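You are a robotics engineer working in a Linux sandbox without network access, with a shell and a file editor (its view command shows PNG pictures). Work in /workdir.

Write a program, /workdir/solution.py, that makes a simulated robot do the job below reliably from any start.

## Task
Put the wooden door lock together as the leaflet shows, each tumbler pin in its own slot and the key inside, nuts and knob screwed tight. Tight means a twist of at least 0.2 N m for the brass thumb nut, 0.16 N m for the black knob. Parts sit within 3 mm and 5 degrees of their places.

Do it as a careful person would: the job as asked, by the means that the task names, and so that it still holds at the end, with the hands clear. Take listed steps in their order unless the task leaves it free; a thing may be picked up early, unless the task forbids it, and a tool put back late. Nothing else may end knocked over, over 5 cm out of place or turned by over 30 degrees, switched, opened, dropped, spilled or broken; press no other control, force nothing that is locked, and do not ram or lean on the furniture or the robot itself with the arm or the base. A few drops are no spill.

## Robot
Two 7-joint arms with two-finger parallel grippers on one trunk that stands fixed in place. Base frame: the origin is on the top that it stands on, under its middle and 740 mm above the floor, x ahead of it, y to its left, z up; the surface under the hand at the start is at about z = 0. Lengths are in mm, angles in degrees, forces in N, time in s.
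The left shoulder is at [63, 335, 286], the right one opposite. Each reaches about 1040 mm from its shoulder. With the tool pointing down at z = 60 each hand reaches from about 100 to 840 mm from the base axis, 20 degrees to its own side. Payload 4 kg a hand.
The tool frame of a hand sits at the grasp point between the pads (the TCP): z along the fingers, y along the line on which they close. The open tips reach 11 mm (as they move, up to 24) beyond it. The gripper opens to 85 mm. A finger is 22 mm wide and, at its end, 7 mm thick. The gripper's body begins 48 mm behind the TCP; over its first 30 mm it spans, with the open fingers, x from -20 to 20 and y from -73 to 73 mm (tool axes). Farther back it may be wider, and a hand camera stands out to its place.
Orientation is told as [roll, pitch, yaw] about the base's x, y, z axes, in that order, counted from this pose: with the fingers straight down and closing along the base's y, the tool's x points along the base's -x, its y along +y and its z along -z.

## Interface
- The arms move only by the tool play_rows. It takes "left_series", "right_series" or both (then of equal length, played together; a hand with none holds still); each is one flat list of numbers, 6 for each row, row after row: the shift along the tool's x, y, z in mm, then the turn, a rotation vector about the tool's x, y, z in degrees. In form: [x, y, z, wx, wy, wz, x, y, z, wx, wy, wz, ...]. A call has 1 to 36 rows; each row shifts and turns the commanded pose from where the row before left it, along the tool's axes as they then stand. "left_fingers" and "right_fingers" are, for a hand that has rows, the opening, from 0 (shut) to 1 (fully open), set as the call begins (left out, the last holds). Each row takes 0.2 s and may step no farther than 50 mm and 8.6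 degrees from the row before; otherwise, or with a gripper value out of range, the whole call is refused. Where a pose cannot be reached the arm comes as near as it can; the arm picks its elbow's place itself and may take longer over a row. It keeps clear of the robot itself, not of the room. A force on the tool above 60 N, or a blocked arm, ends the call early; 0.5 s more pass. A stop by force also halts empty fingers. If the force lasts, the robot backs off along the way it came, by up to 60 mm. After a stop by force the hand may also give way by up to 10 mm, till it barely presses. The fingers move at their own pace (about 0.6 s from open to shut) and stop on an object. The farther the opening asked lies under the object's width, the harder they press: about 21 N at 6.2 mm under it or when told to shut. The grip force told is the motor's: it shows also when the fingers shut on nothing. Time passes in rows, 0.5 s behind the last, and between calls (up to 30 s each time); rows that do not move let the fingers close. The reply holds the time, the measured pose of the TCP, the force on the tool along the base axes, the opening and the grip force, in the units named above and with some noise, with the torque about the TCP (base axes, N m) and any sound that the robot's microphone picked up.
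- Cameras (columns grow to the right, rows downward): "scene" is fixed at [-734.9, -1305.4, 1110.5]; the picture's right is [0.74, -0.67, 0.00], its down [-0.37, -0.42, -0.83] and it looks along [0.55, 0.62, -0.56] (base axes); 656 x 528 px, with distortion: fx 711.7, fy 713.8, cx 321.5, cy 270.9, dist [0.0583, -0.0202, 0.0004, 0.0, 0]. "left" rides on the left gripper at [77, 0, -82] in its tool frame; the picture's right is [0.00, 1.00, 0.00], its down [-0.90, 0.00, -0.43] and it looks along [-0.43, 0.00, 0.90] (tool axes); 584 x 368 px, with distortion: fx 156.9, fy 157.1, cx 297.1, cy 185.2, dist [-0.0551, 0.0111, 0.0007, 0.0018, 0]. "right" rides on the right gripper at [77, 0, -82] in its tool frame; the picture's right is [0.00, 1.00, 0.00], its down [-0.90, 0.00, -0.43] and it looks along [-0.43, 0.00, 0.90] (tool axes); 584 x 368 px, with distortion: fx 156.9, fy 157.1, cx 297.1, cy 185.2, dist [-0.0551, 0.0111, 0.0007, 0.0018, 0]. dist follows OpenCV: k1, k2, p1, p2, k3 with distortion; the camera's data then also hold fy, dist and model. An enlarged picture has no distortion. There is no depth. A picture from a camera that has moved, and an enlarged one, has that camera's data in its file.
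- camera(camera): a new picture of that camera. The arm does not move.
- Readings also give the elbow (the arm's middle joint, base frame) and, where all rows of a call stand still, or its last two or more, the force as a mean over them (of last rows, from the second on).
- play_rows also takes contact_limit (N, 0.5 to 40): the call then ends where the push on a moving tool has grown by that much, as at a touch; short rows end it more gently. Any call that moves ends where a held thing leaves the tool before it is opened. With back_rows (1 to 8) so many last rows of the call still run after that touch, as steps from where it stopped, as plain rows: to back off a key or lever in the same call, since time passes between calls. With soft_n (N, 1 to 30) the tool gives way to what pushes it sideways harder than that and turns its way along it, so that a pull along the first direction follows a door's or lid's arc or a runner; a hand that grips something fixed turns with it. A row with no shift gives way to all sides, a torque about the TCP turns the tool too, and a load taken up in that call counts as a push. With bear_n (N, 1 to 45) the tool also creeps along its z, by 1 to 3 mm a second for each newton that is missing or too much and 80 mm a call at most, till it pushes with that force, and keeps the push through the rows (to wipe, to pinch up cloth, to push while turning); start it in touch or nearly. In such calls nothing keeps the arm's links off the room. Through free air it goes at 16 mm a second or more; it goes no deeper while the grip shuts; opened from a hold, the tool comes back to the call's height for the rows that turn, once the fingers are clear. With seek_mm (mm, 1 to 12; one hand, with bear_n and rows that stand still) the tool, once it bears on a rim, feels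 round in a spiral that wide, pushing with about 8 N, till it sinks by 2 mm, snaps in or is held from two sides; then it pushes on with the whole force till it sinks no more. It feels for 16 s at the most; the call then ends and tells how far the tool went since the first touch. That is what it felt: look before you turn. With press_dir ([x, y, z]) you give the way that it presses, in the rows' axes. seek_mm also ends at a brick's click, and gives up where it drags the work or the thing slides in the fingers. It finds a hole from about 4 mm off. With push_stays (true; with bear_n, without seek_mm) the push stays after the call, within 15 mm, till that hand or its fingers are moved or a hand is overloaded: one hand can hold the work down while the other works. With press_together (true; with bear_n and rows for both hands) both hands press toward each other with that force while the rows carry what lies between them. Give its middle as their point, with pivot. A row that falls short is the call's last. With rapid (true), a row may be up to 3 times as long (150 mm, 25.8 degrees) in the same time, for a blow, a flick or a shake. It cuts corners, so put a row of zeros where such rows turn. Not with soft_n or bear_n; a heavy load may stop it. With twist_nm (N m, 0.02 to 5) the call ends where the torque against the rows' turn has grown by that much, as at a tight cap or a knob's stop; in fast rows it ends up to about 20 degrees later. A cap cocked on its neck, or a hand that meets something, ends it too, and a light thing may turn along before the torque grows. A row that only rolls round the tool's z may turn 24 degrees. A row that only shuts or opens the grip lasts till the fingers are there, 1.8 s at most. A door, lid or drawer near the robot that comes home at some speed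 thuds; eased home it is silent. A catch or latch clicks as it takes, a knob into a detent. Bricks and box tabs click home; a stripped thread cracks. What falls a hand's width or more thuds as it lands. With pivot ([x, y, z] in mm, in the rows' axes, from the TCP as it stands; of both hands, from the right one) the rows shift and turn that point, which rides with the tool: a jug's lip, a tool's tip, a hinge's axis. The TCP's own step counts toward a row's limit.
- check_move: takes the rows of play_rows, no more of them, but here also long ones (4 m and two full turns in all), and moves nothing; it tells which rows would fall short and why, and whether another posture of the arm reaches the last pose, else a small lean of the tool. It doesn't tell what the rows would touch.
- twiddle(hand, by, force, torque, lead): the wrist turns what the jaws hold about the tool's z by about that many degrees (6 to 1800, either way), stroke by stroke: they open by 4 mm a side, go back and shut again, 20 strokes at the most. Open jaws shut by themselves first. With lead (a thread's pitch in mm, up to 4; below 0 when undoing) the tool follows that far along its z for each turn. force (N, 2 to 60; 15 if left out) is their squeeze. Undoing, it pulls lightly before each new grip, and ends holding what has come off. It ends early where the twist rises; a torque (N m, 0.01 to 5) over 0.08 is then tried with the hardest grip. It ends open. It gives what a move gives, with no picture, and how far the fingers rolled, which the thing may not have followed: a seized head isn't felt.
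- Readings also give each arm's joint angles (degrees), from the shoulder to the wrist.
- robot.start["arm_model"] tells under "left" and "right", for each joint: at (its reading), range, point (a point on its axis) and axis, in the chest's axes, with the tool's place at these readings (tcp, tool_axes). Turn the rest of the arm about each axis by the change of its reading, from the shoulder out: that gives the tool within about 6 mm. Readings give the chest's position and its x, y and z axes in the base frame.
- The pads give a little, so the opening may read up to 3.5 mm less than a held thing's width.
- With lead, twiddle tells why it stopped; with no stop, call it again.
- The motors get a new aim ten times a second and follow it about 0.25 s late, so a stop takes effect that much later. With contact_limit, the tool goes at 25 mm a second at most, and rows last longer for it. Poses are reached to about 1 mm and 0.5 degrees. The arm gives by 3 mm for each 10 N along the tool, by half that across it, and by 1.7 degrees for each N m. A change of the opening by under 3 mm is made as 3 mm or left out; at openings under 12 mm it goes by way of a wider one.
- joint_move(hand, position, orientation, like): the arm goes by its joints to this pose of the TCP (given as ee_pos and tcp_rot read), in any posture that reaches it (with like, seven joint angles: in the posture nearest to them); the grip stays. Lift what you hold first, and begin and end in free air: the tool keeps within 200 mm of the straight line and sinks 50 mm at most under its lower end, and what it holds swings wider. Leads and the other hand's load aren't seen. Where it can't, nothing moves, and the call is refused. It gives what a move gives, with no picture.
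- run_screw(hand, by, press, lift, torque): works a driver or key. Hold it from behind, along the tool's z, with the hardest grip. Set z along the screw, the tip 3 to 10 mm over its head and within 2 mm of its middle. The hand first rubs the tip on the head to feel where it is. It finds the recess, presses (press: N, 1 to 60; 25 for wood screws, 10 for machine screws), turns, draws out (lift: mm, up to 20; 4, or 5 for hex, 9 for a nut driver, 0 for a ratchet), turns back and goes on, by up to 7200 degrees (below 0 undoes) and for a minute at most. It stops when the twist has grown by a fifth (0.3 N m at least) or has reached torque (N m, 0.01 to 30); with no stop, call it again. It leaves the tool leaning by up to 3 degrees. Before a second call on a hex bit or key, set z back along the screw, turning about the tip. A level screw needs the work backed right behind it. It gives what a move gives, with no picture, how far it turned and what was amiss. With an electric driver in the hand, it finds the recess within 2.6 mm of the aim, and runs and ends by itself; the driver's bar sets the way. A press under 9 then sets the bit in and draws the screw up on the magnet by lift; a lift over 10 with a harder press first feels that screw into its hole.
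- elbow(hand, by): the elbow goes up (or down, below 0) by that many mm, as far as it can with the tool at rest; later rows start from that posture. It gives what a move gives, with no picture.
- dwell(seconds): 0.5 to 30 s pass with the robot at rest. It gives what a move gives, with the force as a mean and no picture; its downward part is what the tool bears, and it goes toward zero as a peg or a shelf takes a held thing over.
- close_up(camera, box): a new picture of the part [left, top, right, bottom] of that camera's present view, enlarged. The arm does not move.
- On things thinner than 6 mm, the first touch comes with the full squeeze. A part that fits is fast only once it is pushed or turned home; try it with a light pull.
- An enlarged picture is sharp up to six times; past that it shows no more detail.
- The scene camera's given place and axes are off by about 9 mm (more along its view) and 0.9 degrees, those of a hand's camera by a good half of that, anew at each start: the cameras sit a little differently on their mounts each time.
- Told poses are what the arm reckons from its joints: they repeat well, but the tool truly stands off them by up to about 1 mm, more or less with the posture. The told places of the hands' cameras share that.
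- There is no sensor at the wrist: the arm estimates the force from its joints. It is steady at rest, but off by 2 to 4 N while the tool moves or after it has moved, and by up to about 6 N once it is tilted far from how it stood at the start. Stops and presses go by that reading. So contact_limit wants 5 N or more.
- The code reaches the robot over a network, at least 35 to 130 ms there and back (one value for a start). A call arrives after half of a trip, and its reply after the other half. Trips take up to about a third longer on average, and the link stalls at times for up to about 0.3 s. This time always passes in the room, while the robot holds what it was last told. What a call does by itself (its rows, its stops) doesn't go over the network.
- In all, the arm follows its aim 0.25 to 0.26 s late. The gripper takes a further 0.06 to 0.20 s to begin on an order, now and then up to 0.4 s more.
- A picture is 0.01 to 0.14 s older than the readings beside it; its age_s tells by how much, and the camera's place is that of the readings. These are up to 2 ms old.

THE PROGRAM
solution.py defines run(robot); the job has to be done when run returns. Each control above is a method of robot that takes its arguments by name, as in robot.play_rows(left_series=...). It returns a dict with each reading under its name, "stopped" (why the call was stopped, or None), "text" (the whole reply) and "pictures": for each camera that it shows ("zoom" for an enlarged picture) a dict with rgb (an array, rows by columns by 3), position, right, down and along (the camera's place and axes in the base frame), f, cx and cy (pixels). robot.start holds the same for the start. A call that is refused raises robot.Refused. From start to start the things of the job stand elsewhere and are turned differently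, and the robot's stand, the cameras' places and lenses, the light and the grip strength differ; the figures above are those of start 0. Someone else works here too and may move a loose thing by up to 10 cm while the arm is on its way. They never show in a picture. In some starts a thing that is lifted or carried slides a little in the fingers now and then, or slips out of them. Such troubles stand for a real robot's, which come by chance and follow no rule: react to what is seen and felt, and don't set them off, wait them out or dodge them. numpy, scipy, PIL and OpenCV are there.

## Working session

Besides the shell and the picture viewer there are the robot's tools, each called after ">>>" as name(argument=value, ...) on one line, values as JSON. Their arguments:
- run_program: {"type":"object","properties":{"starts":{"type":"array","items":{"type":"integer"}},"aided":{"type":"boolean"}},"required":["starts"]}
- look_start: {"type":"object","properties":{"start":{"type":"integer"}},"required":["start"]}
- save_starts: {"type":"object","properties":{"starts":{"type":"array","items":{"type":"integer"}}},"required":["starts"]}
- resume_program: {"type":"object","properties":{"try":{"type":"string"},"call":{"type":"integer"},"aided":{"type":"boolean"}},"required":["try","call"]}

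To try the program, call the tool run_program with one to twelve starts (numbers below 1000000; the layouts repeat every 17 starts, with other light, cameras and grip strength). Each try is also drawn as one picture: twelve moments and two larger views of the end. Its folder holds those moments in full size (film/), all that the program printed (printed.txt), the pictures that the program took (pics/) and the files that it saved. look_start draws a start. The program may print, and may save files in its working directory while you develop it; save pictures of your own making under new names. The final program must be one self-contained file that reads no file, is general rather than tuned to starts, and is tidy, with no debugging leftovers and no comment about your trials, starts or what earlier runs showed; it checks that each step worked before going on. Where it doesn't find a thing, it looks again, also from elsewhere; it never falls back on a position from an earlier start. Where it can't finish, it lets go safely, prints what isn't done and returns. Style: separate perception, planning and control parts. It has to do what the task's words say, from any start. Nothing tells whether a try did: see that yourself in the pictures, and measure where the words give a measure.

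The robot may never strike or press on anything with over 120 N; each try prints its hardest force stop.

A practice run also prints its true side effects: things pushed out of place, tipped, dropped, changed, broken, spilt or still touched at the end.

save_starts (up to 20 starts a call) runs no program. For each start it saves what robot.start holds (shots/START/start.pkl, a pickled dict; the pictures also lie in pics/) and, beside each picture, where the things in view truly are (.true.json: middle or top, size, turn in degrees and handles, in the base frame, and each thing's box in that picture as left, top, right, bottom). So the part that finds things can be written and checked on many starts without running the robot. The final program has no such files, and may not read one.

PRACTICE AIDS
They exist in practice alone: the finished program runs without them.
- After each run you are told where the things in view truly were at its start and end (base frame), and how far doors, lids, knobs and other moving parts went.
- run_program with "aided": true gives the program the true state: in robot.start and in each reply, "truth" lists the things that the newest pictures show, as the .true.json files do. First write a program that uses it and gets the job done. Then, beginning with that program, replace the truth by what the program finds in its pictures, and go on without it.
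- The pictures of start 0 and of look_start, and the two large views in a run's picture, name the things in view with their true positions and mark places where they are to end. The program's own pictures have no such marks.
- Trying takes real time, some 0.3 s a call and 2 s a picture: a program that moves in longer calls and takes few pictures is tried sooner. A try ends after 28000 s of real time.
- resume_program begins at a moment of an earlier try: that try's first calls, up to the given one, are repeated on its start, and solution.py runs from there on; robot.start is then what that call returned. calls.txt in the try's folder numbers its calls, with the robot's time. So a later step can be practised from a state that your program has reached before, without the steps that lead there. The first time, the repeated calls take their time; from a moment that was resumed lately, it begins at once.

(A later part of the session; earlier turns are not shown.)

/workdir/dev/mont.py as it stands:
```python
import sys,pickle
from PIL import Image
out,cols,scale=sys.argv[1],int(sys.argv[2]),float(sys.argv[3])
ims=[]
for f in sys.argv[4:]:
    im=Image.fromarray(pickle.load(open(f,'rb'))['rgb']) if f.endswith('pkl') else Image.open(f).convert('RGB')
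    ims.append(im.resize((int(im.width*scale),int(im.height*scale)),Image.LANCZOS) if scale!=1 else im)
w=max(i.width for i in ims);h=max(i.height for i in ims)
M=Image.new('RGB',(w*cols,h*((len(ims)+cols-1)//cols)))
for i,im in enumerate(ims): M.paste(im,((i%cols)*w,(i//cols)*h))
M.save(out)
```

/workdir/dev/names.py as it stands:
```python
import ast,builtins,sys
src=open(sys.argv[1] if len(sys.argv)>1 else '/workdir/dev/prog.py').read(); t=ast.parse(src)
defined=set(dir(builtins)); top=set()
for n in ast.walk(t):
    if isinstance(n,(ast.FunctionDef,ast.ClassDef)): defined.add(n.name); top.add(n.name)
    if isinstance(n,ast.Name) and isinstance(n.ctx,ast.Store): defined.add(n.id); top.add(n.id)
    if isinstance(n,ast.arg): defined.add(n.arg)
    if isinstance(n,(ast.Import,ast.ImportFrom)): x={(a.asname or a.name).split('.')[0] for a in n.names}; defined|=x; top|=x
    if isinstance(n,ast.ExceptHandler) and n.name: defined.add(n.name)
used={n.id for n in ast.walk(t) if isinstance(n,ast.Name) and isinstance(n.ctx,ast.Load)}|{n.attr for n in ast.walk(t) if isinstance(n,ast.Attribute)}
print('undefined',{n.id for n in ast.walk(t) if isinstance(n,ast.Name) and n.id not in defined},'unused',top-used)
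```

View /tmp/rev.png

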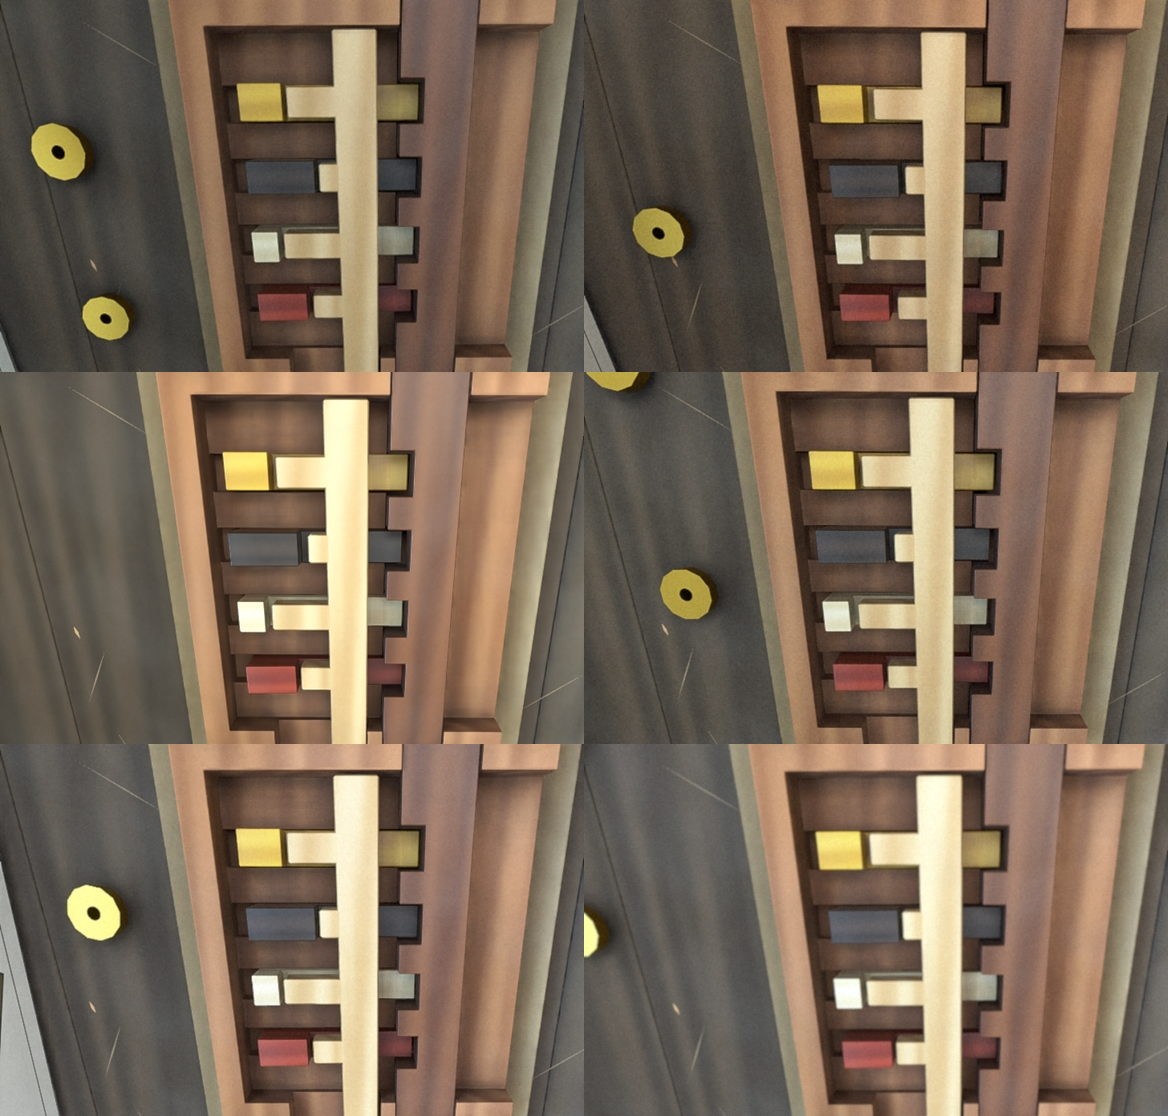

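View /tmp/ends.png

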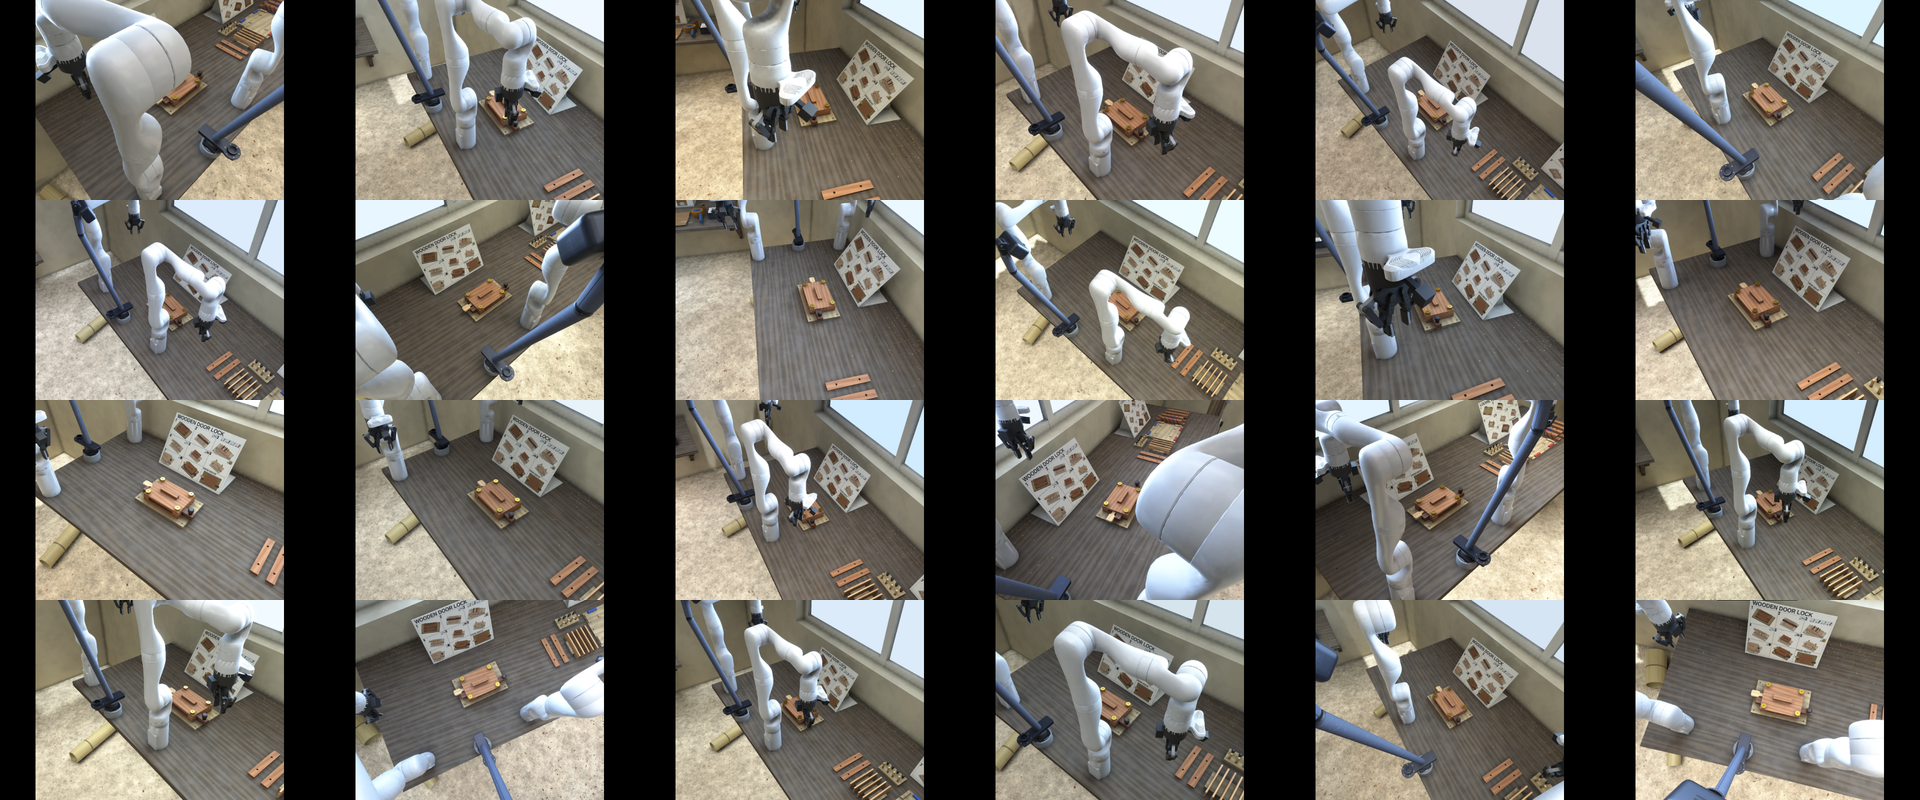

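```bash
cd /workdir; cat dev/pic.py | head -30; sed -n 30,90p runs/059_start184/calls.txt | tr '\n' ';'; echo; sed -n 205,262p runs/059_start183/calls.txt | tr '\n' ';'; echo; ls runs/059_start184/pics/*.png | sed -n 20,40p
```

```text
# usage: pic.py OUT COLS SCALE RUN call [call ...]   (pictures by call number)
import sys,glob,subprocess,re
def pics(run):
    calls=[l.split() for l in open(f'/workdir/runs/{run}/calls.txt')]
    calls=[int(c[0]) for c in calls if c[3] in ('camera','close_up')]
    files=sorted((f for f in glob.glob(f'/workdir/runs/{run}/pics/*.png') if '/000_' not in f), key=lambda f:int(re.findall(r'/(\d+)_[a-z]+.png',f)[0]))
    assert len(calls)==len(files),(len(calls),len(files))
    return dict(zip(calls,files))
if __name__=='__main__':
    P=pics(sys.argv[4])
    subprocess.run(['python','/workdir/dev/mont.py',*sys.argv[1:4],*[P[int(c)] for c in sys.argv[5:]]])
30 137.2 s joint_move;31 137.3 s close_up;32 141.4 s joint_move;33 143.3 s joint_move;34 143.4 s close_up;35 146.6 s joint_move;36 146.6 s close_up;37 149.1 s joint_move;38 149.1 s close_up;39 151.6 s joint_move;40 151.6 s close_up;41 184.8 s joint_move;42 186.0 s play_rows;43 186.1 s close_up;44 187.2 s play_rows;45 189.6 s play_rows;46 189.7 s close_up;47 191.5 s play_rows;48 193.1 s play_rows;49 193.2 s close_up;50 194.0 s play_rows;51 195.2 s play_rows;52 196.8 s play_rows;53 197.8 s play_rows;54 199.2 s joint_move;55 200.4 s play_rows;56 200.5 s close_up;57 200.6 s close_up;58 200.7 s close_up;59 200.8 s close_up;60 230.9 s close_up;61 232.6 s joint_move;62 233.8 s play_rows;63 233.9 s close_up;64 234.9 s play_rows;65 237.3 s play_rows;66 237.4 s close_up;67 238.7 s play_rows;68 240.3 s play_rows;69 240.4 s close_up;70 242.2 s joint_move;71 245.8 s joint_move;72 247.4 s joint_move;73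 247.5 s close_up;74 247.7 s close_up;75 249.2 s play_rows;76 249.3 s close_up;77 249.4 s close_up;78 250.5 s play_rows;79 253.3 s play_rows;80 255.4 s play_rows;81 255.5 s close_up;82 256.6 s play_rows;83 257.6 s play_rows;84 259.0 s play_rows;85 260.4 s play_rows;86 260.4 s close_up;87 267.4 s joint_move;88 268.4 s play_rows;89 268.5 s close_up;90 269.5 s play_rows;
205 457.2 s play_rows;206 457.2 s close_up;207 459.3 s joint_move;208 460.5 s play_rows;209 460.6 s close_up;210 460.7 s close_up;211 460.8 s close_up;212 460.9 s close_up;213 461.0 s close_up;214 461.1 s close_up;215 461.1 s close_up;216 464.6 s joint_move;217 467.7 s joint_move;218 468.9 s play_rows;219 468.9 s close_up;220 470.6 s play_rows;221 472.6 s play_rows;222 473.3 s play_rows;223 474.7 s play_rows;224 476.1 s play_rows;225 477.4 s joint_move;226 478.5 s play_rows;227 478.6 s close_up;228 479.3 s close_up;229 479.4 s close_up;230 479.4 s close_up;231 479.5 s close_up;232 483.9 s close_up;233 484.0 s close_up;234 485.7 s joint_move;235 486.9 s play_rows;236 486.9 s close_up;237 487.6 s close_up;238 490.2 s close_up;239 491.9 s play_rows;240 494.2 s play_rows;241 494.2 s close_up;242 495.4 s play_rows;243 497.0 s play_rows;244 497.1 s close_up;245 498.5 s joint_move;246 502.4 s joint_move;247 503.6 s joint_move;248 503.7 s close_up;249 504.0 s close_up;250 505.2 s play_rows;251 505.3 s close_up;252 505.5 s close_up;253 506.5 s play_rows;254 509.3 s play_rows;255 510.9 s play_rows;256 510.9 s close_up;257 512.3 s play_rows;258 513.5 s play_rows;259 514.9 s play_rows;260 516.0 s play_rows;261 516.0 s close_up;262 540.9 s joint_move;
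runs/059_start184/pics/047_zoom.png
runs/059_start184/pics/049_zoom.png
runs/059_start184/pics/052_zoom.png
runs/059_start184/pics/054_zoom.png
runs/059_start184/pics/058_zoom.png
runs/059_start184/pics/061_zoom.png
runs/059_start184/pics/064_zoom.png
runs/059_start184/pics/072_zoom.png
runs/059_start184/pics/073_zoom.png
runs/059_start184/pics/074_zoom.png
runs/059_start184/pics/075_zoom.png
runs/059_start184/pics/076_zoom.png
runs/059_start184/pics/080_zoom.png
runs/059_start184/pics/083_zoom.png
runs/059_start184/pics/086_zoom.png
runs/059_start184/pics/091_zoom.png
runs/059_start184/pics/092_zoom.png
runs/059_start184/pics/094_zoom.png
runs/059_start184/pics/095_zoom.png
runs/059_start184/pics/099_zoom.png
runs/059_start184/pics/105_zoom.png
```

View /workdir/runs/055_start162/film.png

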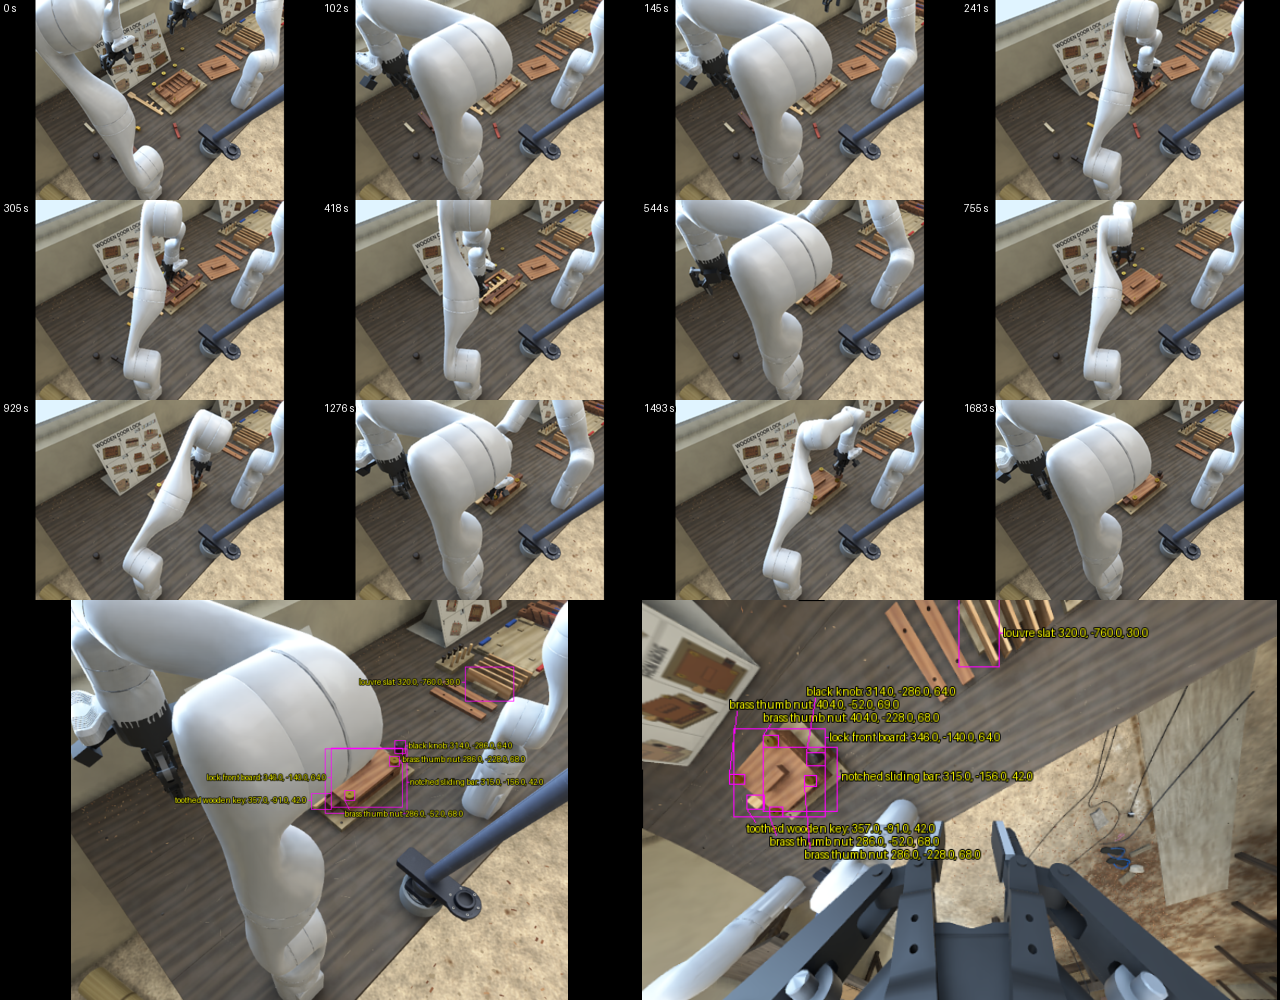

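```bash
cd /workdir; python dev/pic.py /tmp/a.png 3 0.8 059_start184 43 46 49 56 60 69; python dev/pic.py /tmp/b.png 3 0.8 059_start183 219 227 232 233 236 241; python dev/mont.py /tmp/c.png 1 1 /tmp/a.png /tmp/b.png
```

```text
(no output)
```

View /tmp/c.png

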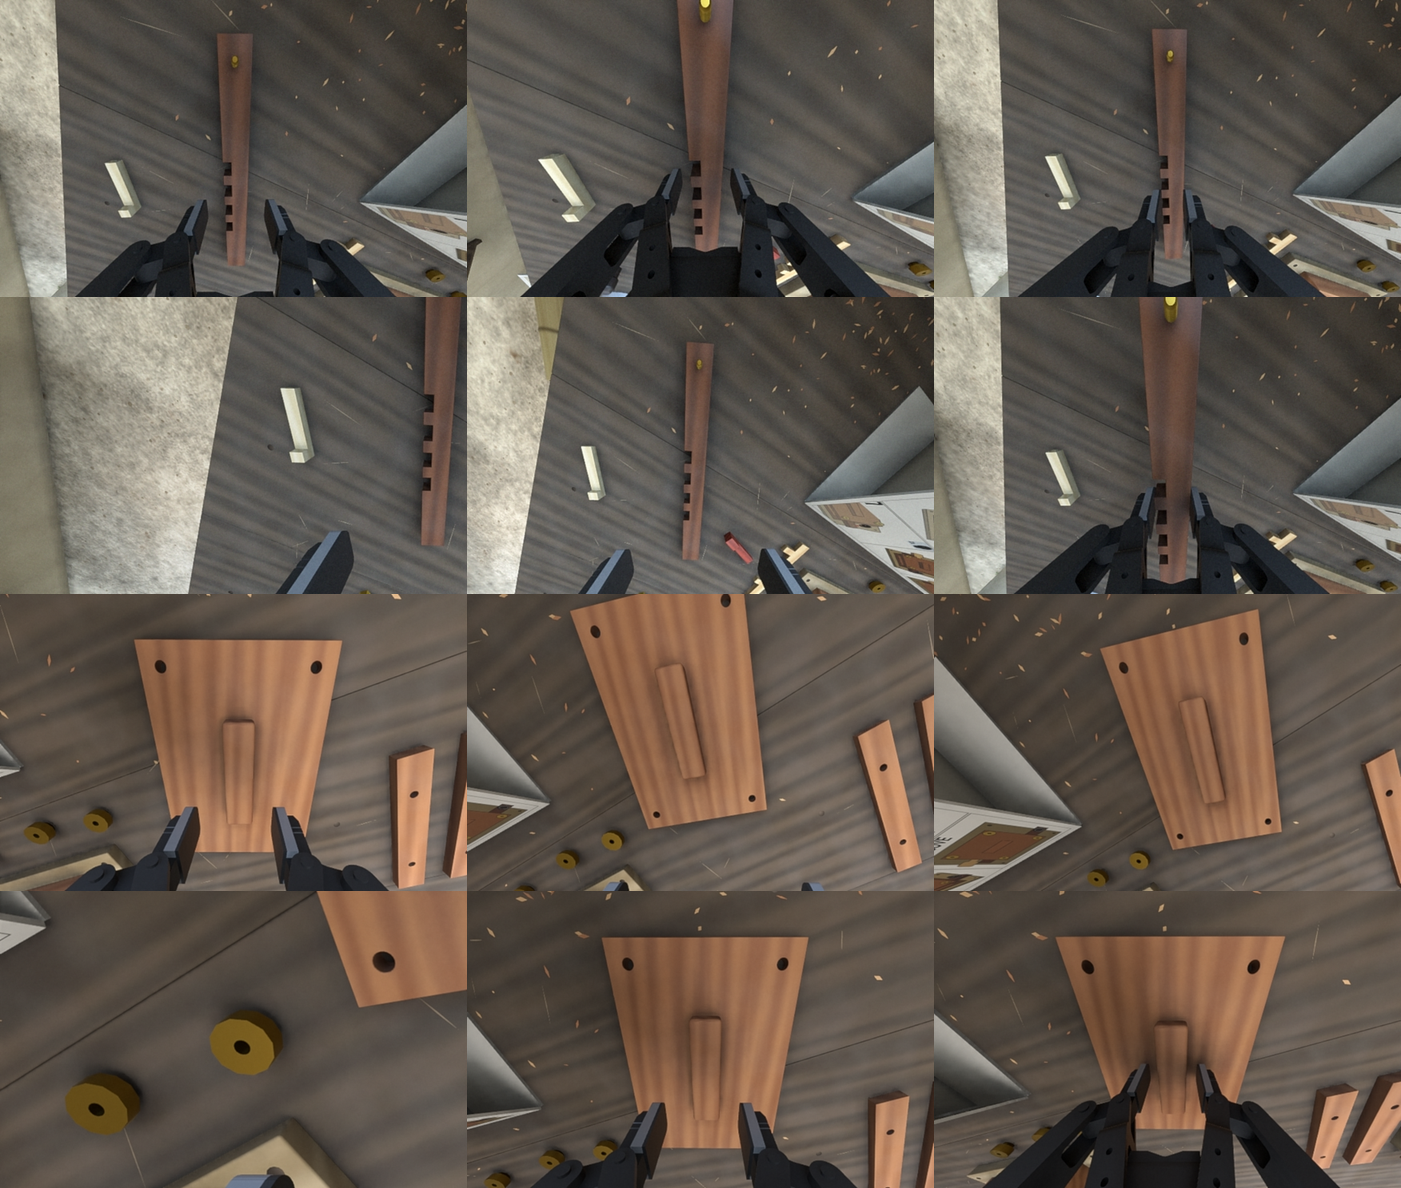

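```bash
cd /workdir; cmp solution.py runs/059_start186/solution.py && cmp solution.py runs/055_start164/solution.py && echo "same file as in the last 24 tries"; python dev/names.py solution.py; grep -nE 'DBG|note\(|keep\(|inject|truth|pickle|open\(|np\.load|imread|TODO' solution.py; grep -niE 'trial|earlier run|start [0-9]|layout|debug' solution.py; awk 'length>120' solution.py | wc -l; sed -n 1,32p solution.py; grep -n '^# [A-Z]' solution.py; python - <<'EOF'
import glob,re
for f in sorted(glob.glob('/workdir/runs/055_*/printed.txt')+glob.glob('/workdir/runs/059_*/printed.txt')):
    t=open(f).read(); n=[float(x) for x in re.findall(r'nut bears a twist of ([\d.]+)',t)]; k=[float(x) for x in re.findall(r'knob bears a twist of ([\d.]+)',t)]
    if min(n)<0.26 or k[-1]<0.26: print(f.split('/')[-2],n,k,'Not tight' in t)
EOF
```

```text
same file as in the last 24 tries
undefined set() unused {'_', 'run'}
0
"""Assemble the wooden door lock: bar, four pins, key, front board, four nuts, knob.

The file has five parts: geometry and models, perception, planning, control, and the job.
Lengths are in mm and angles in degrees. Poses are 4 x 4 matrices in the base frame.
The lock's own frame lies on the bench amid its four studs, with x towards the knob and
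y towards the heads of the pins.
"""
import contextlib
import functools
import itertools
from collections import Counter, namedtuple
from dataclasses import dataclass

import cv2
import numpy as np
from scipy.linalg import eigh
from scipy.ndimage import gaussian_filter
from scipy.optimize import least_squares
from scipy.spatial import Delaunay
from scipy.spatial.transform import Rotation

# ======================================================================================
# Geometry and models
# ======================================================================================

X, Y, Z = np.eye(3)
inv = np.linalg.inv
norm = np.linalg.norm
RANDOM = np.random.default_rng()
# How many points, cells or poses are worked on at a time, to keep the arrays small.
BATCH = 1500

23:# Geometry and models
30:# How many points, cells or poses are worked on at a time, to keep the arrays small.
265:# A grip on an upright part: where the fingers go, the headings of their closing line, the width
268:# A grip for a part that lies any way up: its closing line, its width, and points of the faces it takes.
270:# A kind of part. `turns` leave it looking the same, and `rests` are the ways it can lie, upright first.
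272:# Its tint is how it differs from the bench in log brightness, red over green and green over blue:
275:# A part's place in the lock's frame, the height at which its underside enters, its thread if it has
278:# A thread's pitch, and the twist in N m from which it counts as tight.
363:# Two corners of the bench that the lock's base is fixed to, in the lock's frame. Beyond the first is the floor.
410:# Perception
1100:# Planning
1114:# A way for a hand to get at a part: the part's pose, the tool's pose on it, how far the fingers open,
1117:# A move of a part by one hand, to its seat or, if that is None, to another place on the bench.
1118:# With no `put`, the part is only turned where it lies.
1631:# Control
1642:# The numeric libraries raise the last two on a picture or a plan that gives them nothing to work on.
1886:# The job
055_start169 [0.37, 0.25, 0.22, 0.26, 0.23, 0.24] [0.26] False
055_start170 [0.28, 0.27, 0.23, 0.22, 0.29] [0.25, 0.31] False
059_start180 [0.24, 0.29, 0.29, 0.26, 0.31] [0.2] False
059_start183 [0.24, 0.31, 0.21, 0.28, 0.21, 0.25, 0.2, 0.28] [0.25] False
059_start186 [0.27, 0.25, 0.31, 0.28] [0.24] False
```

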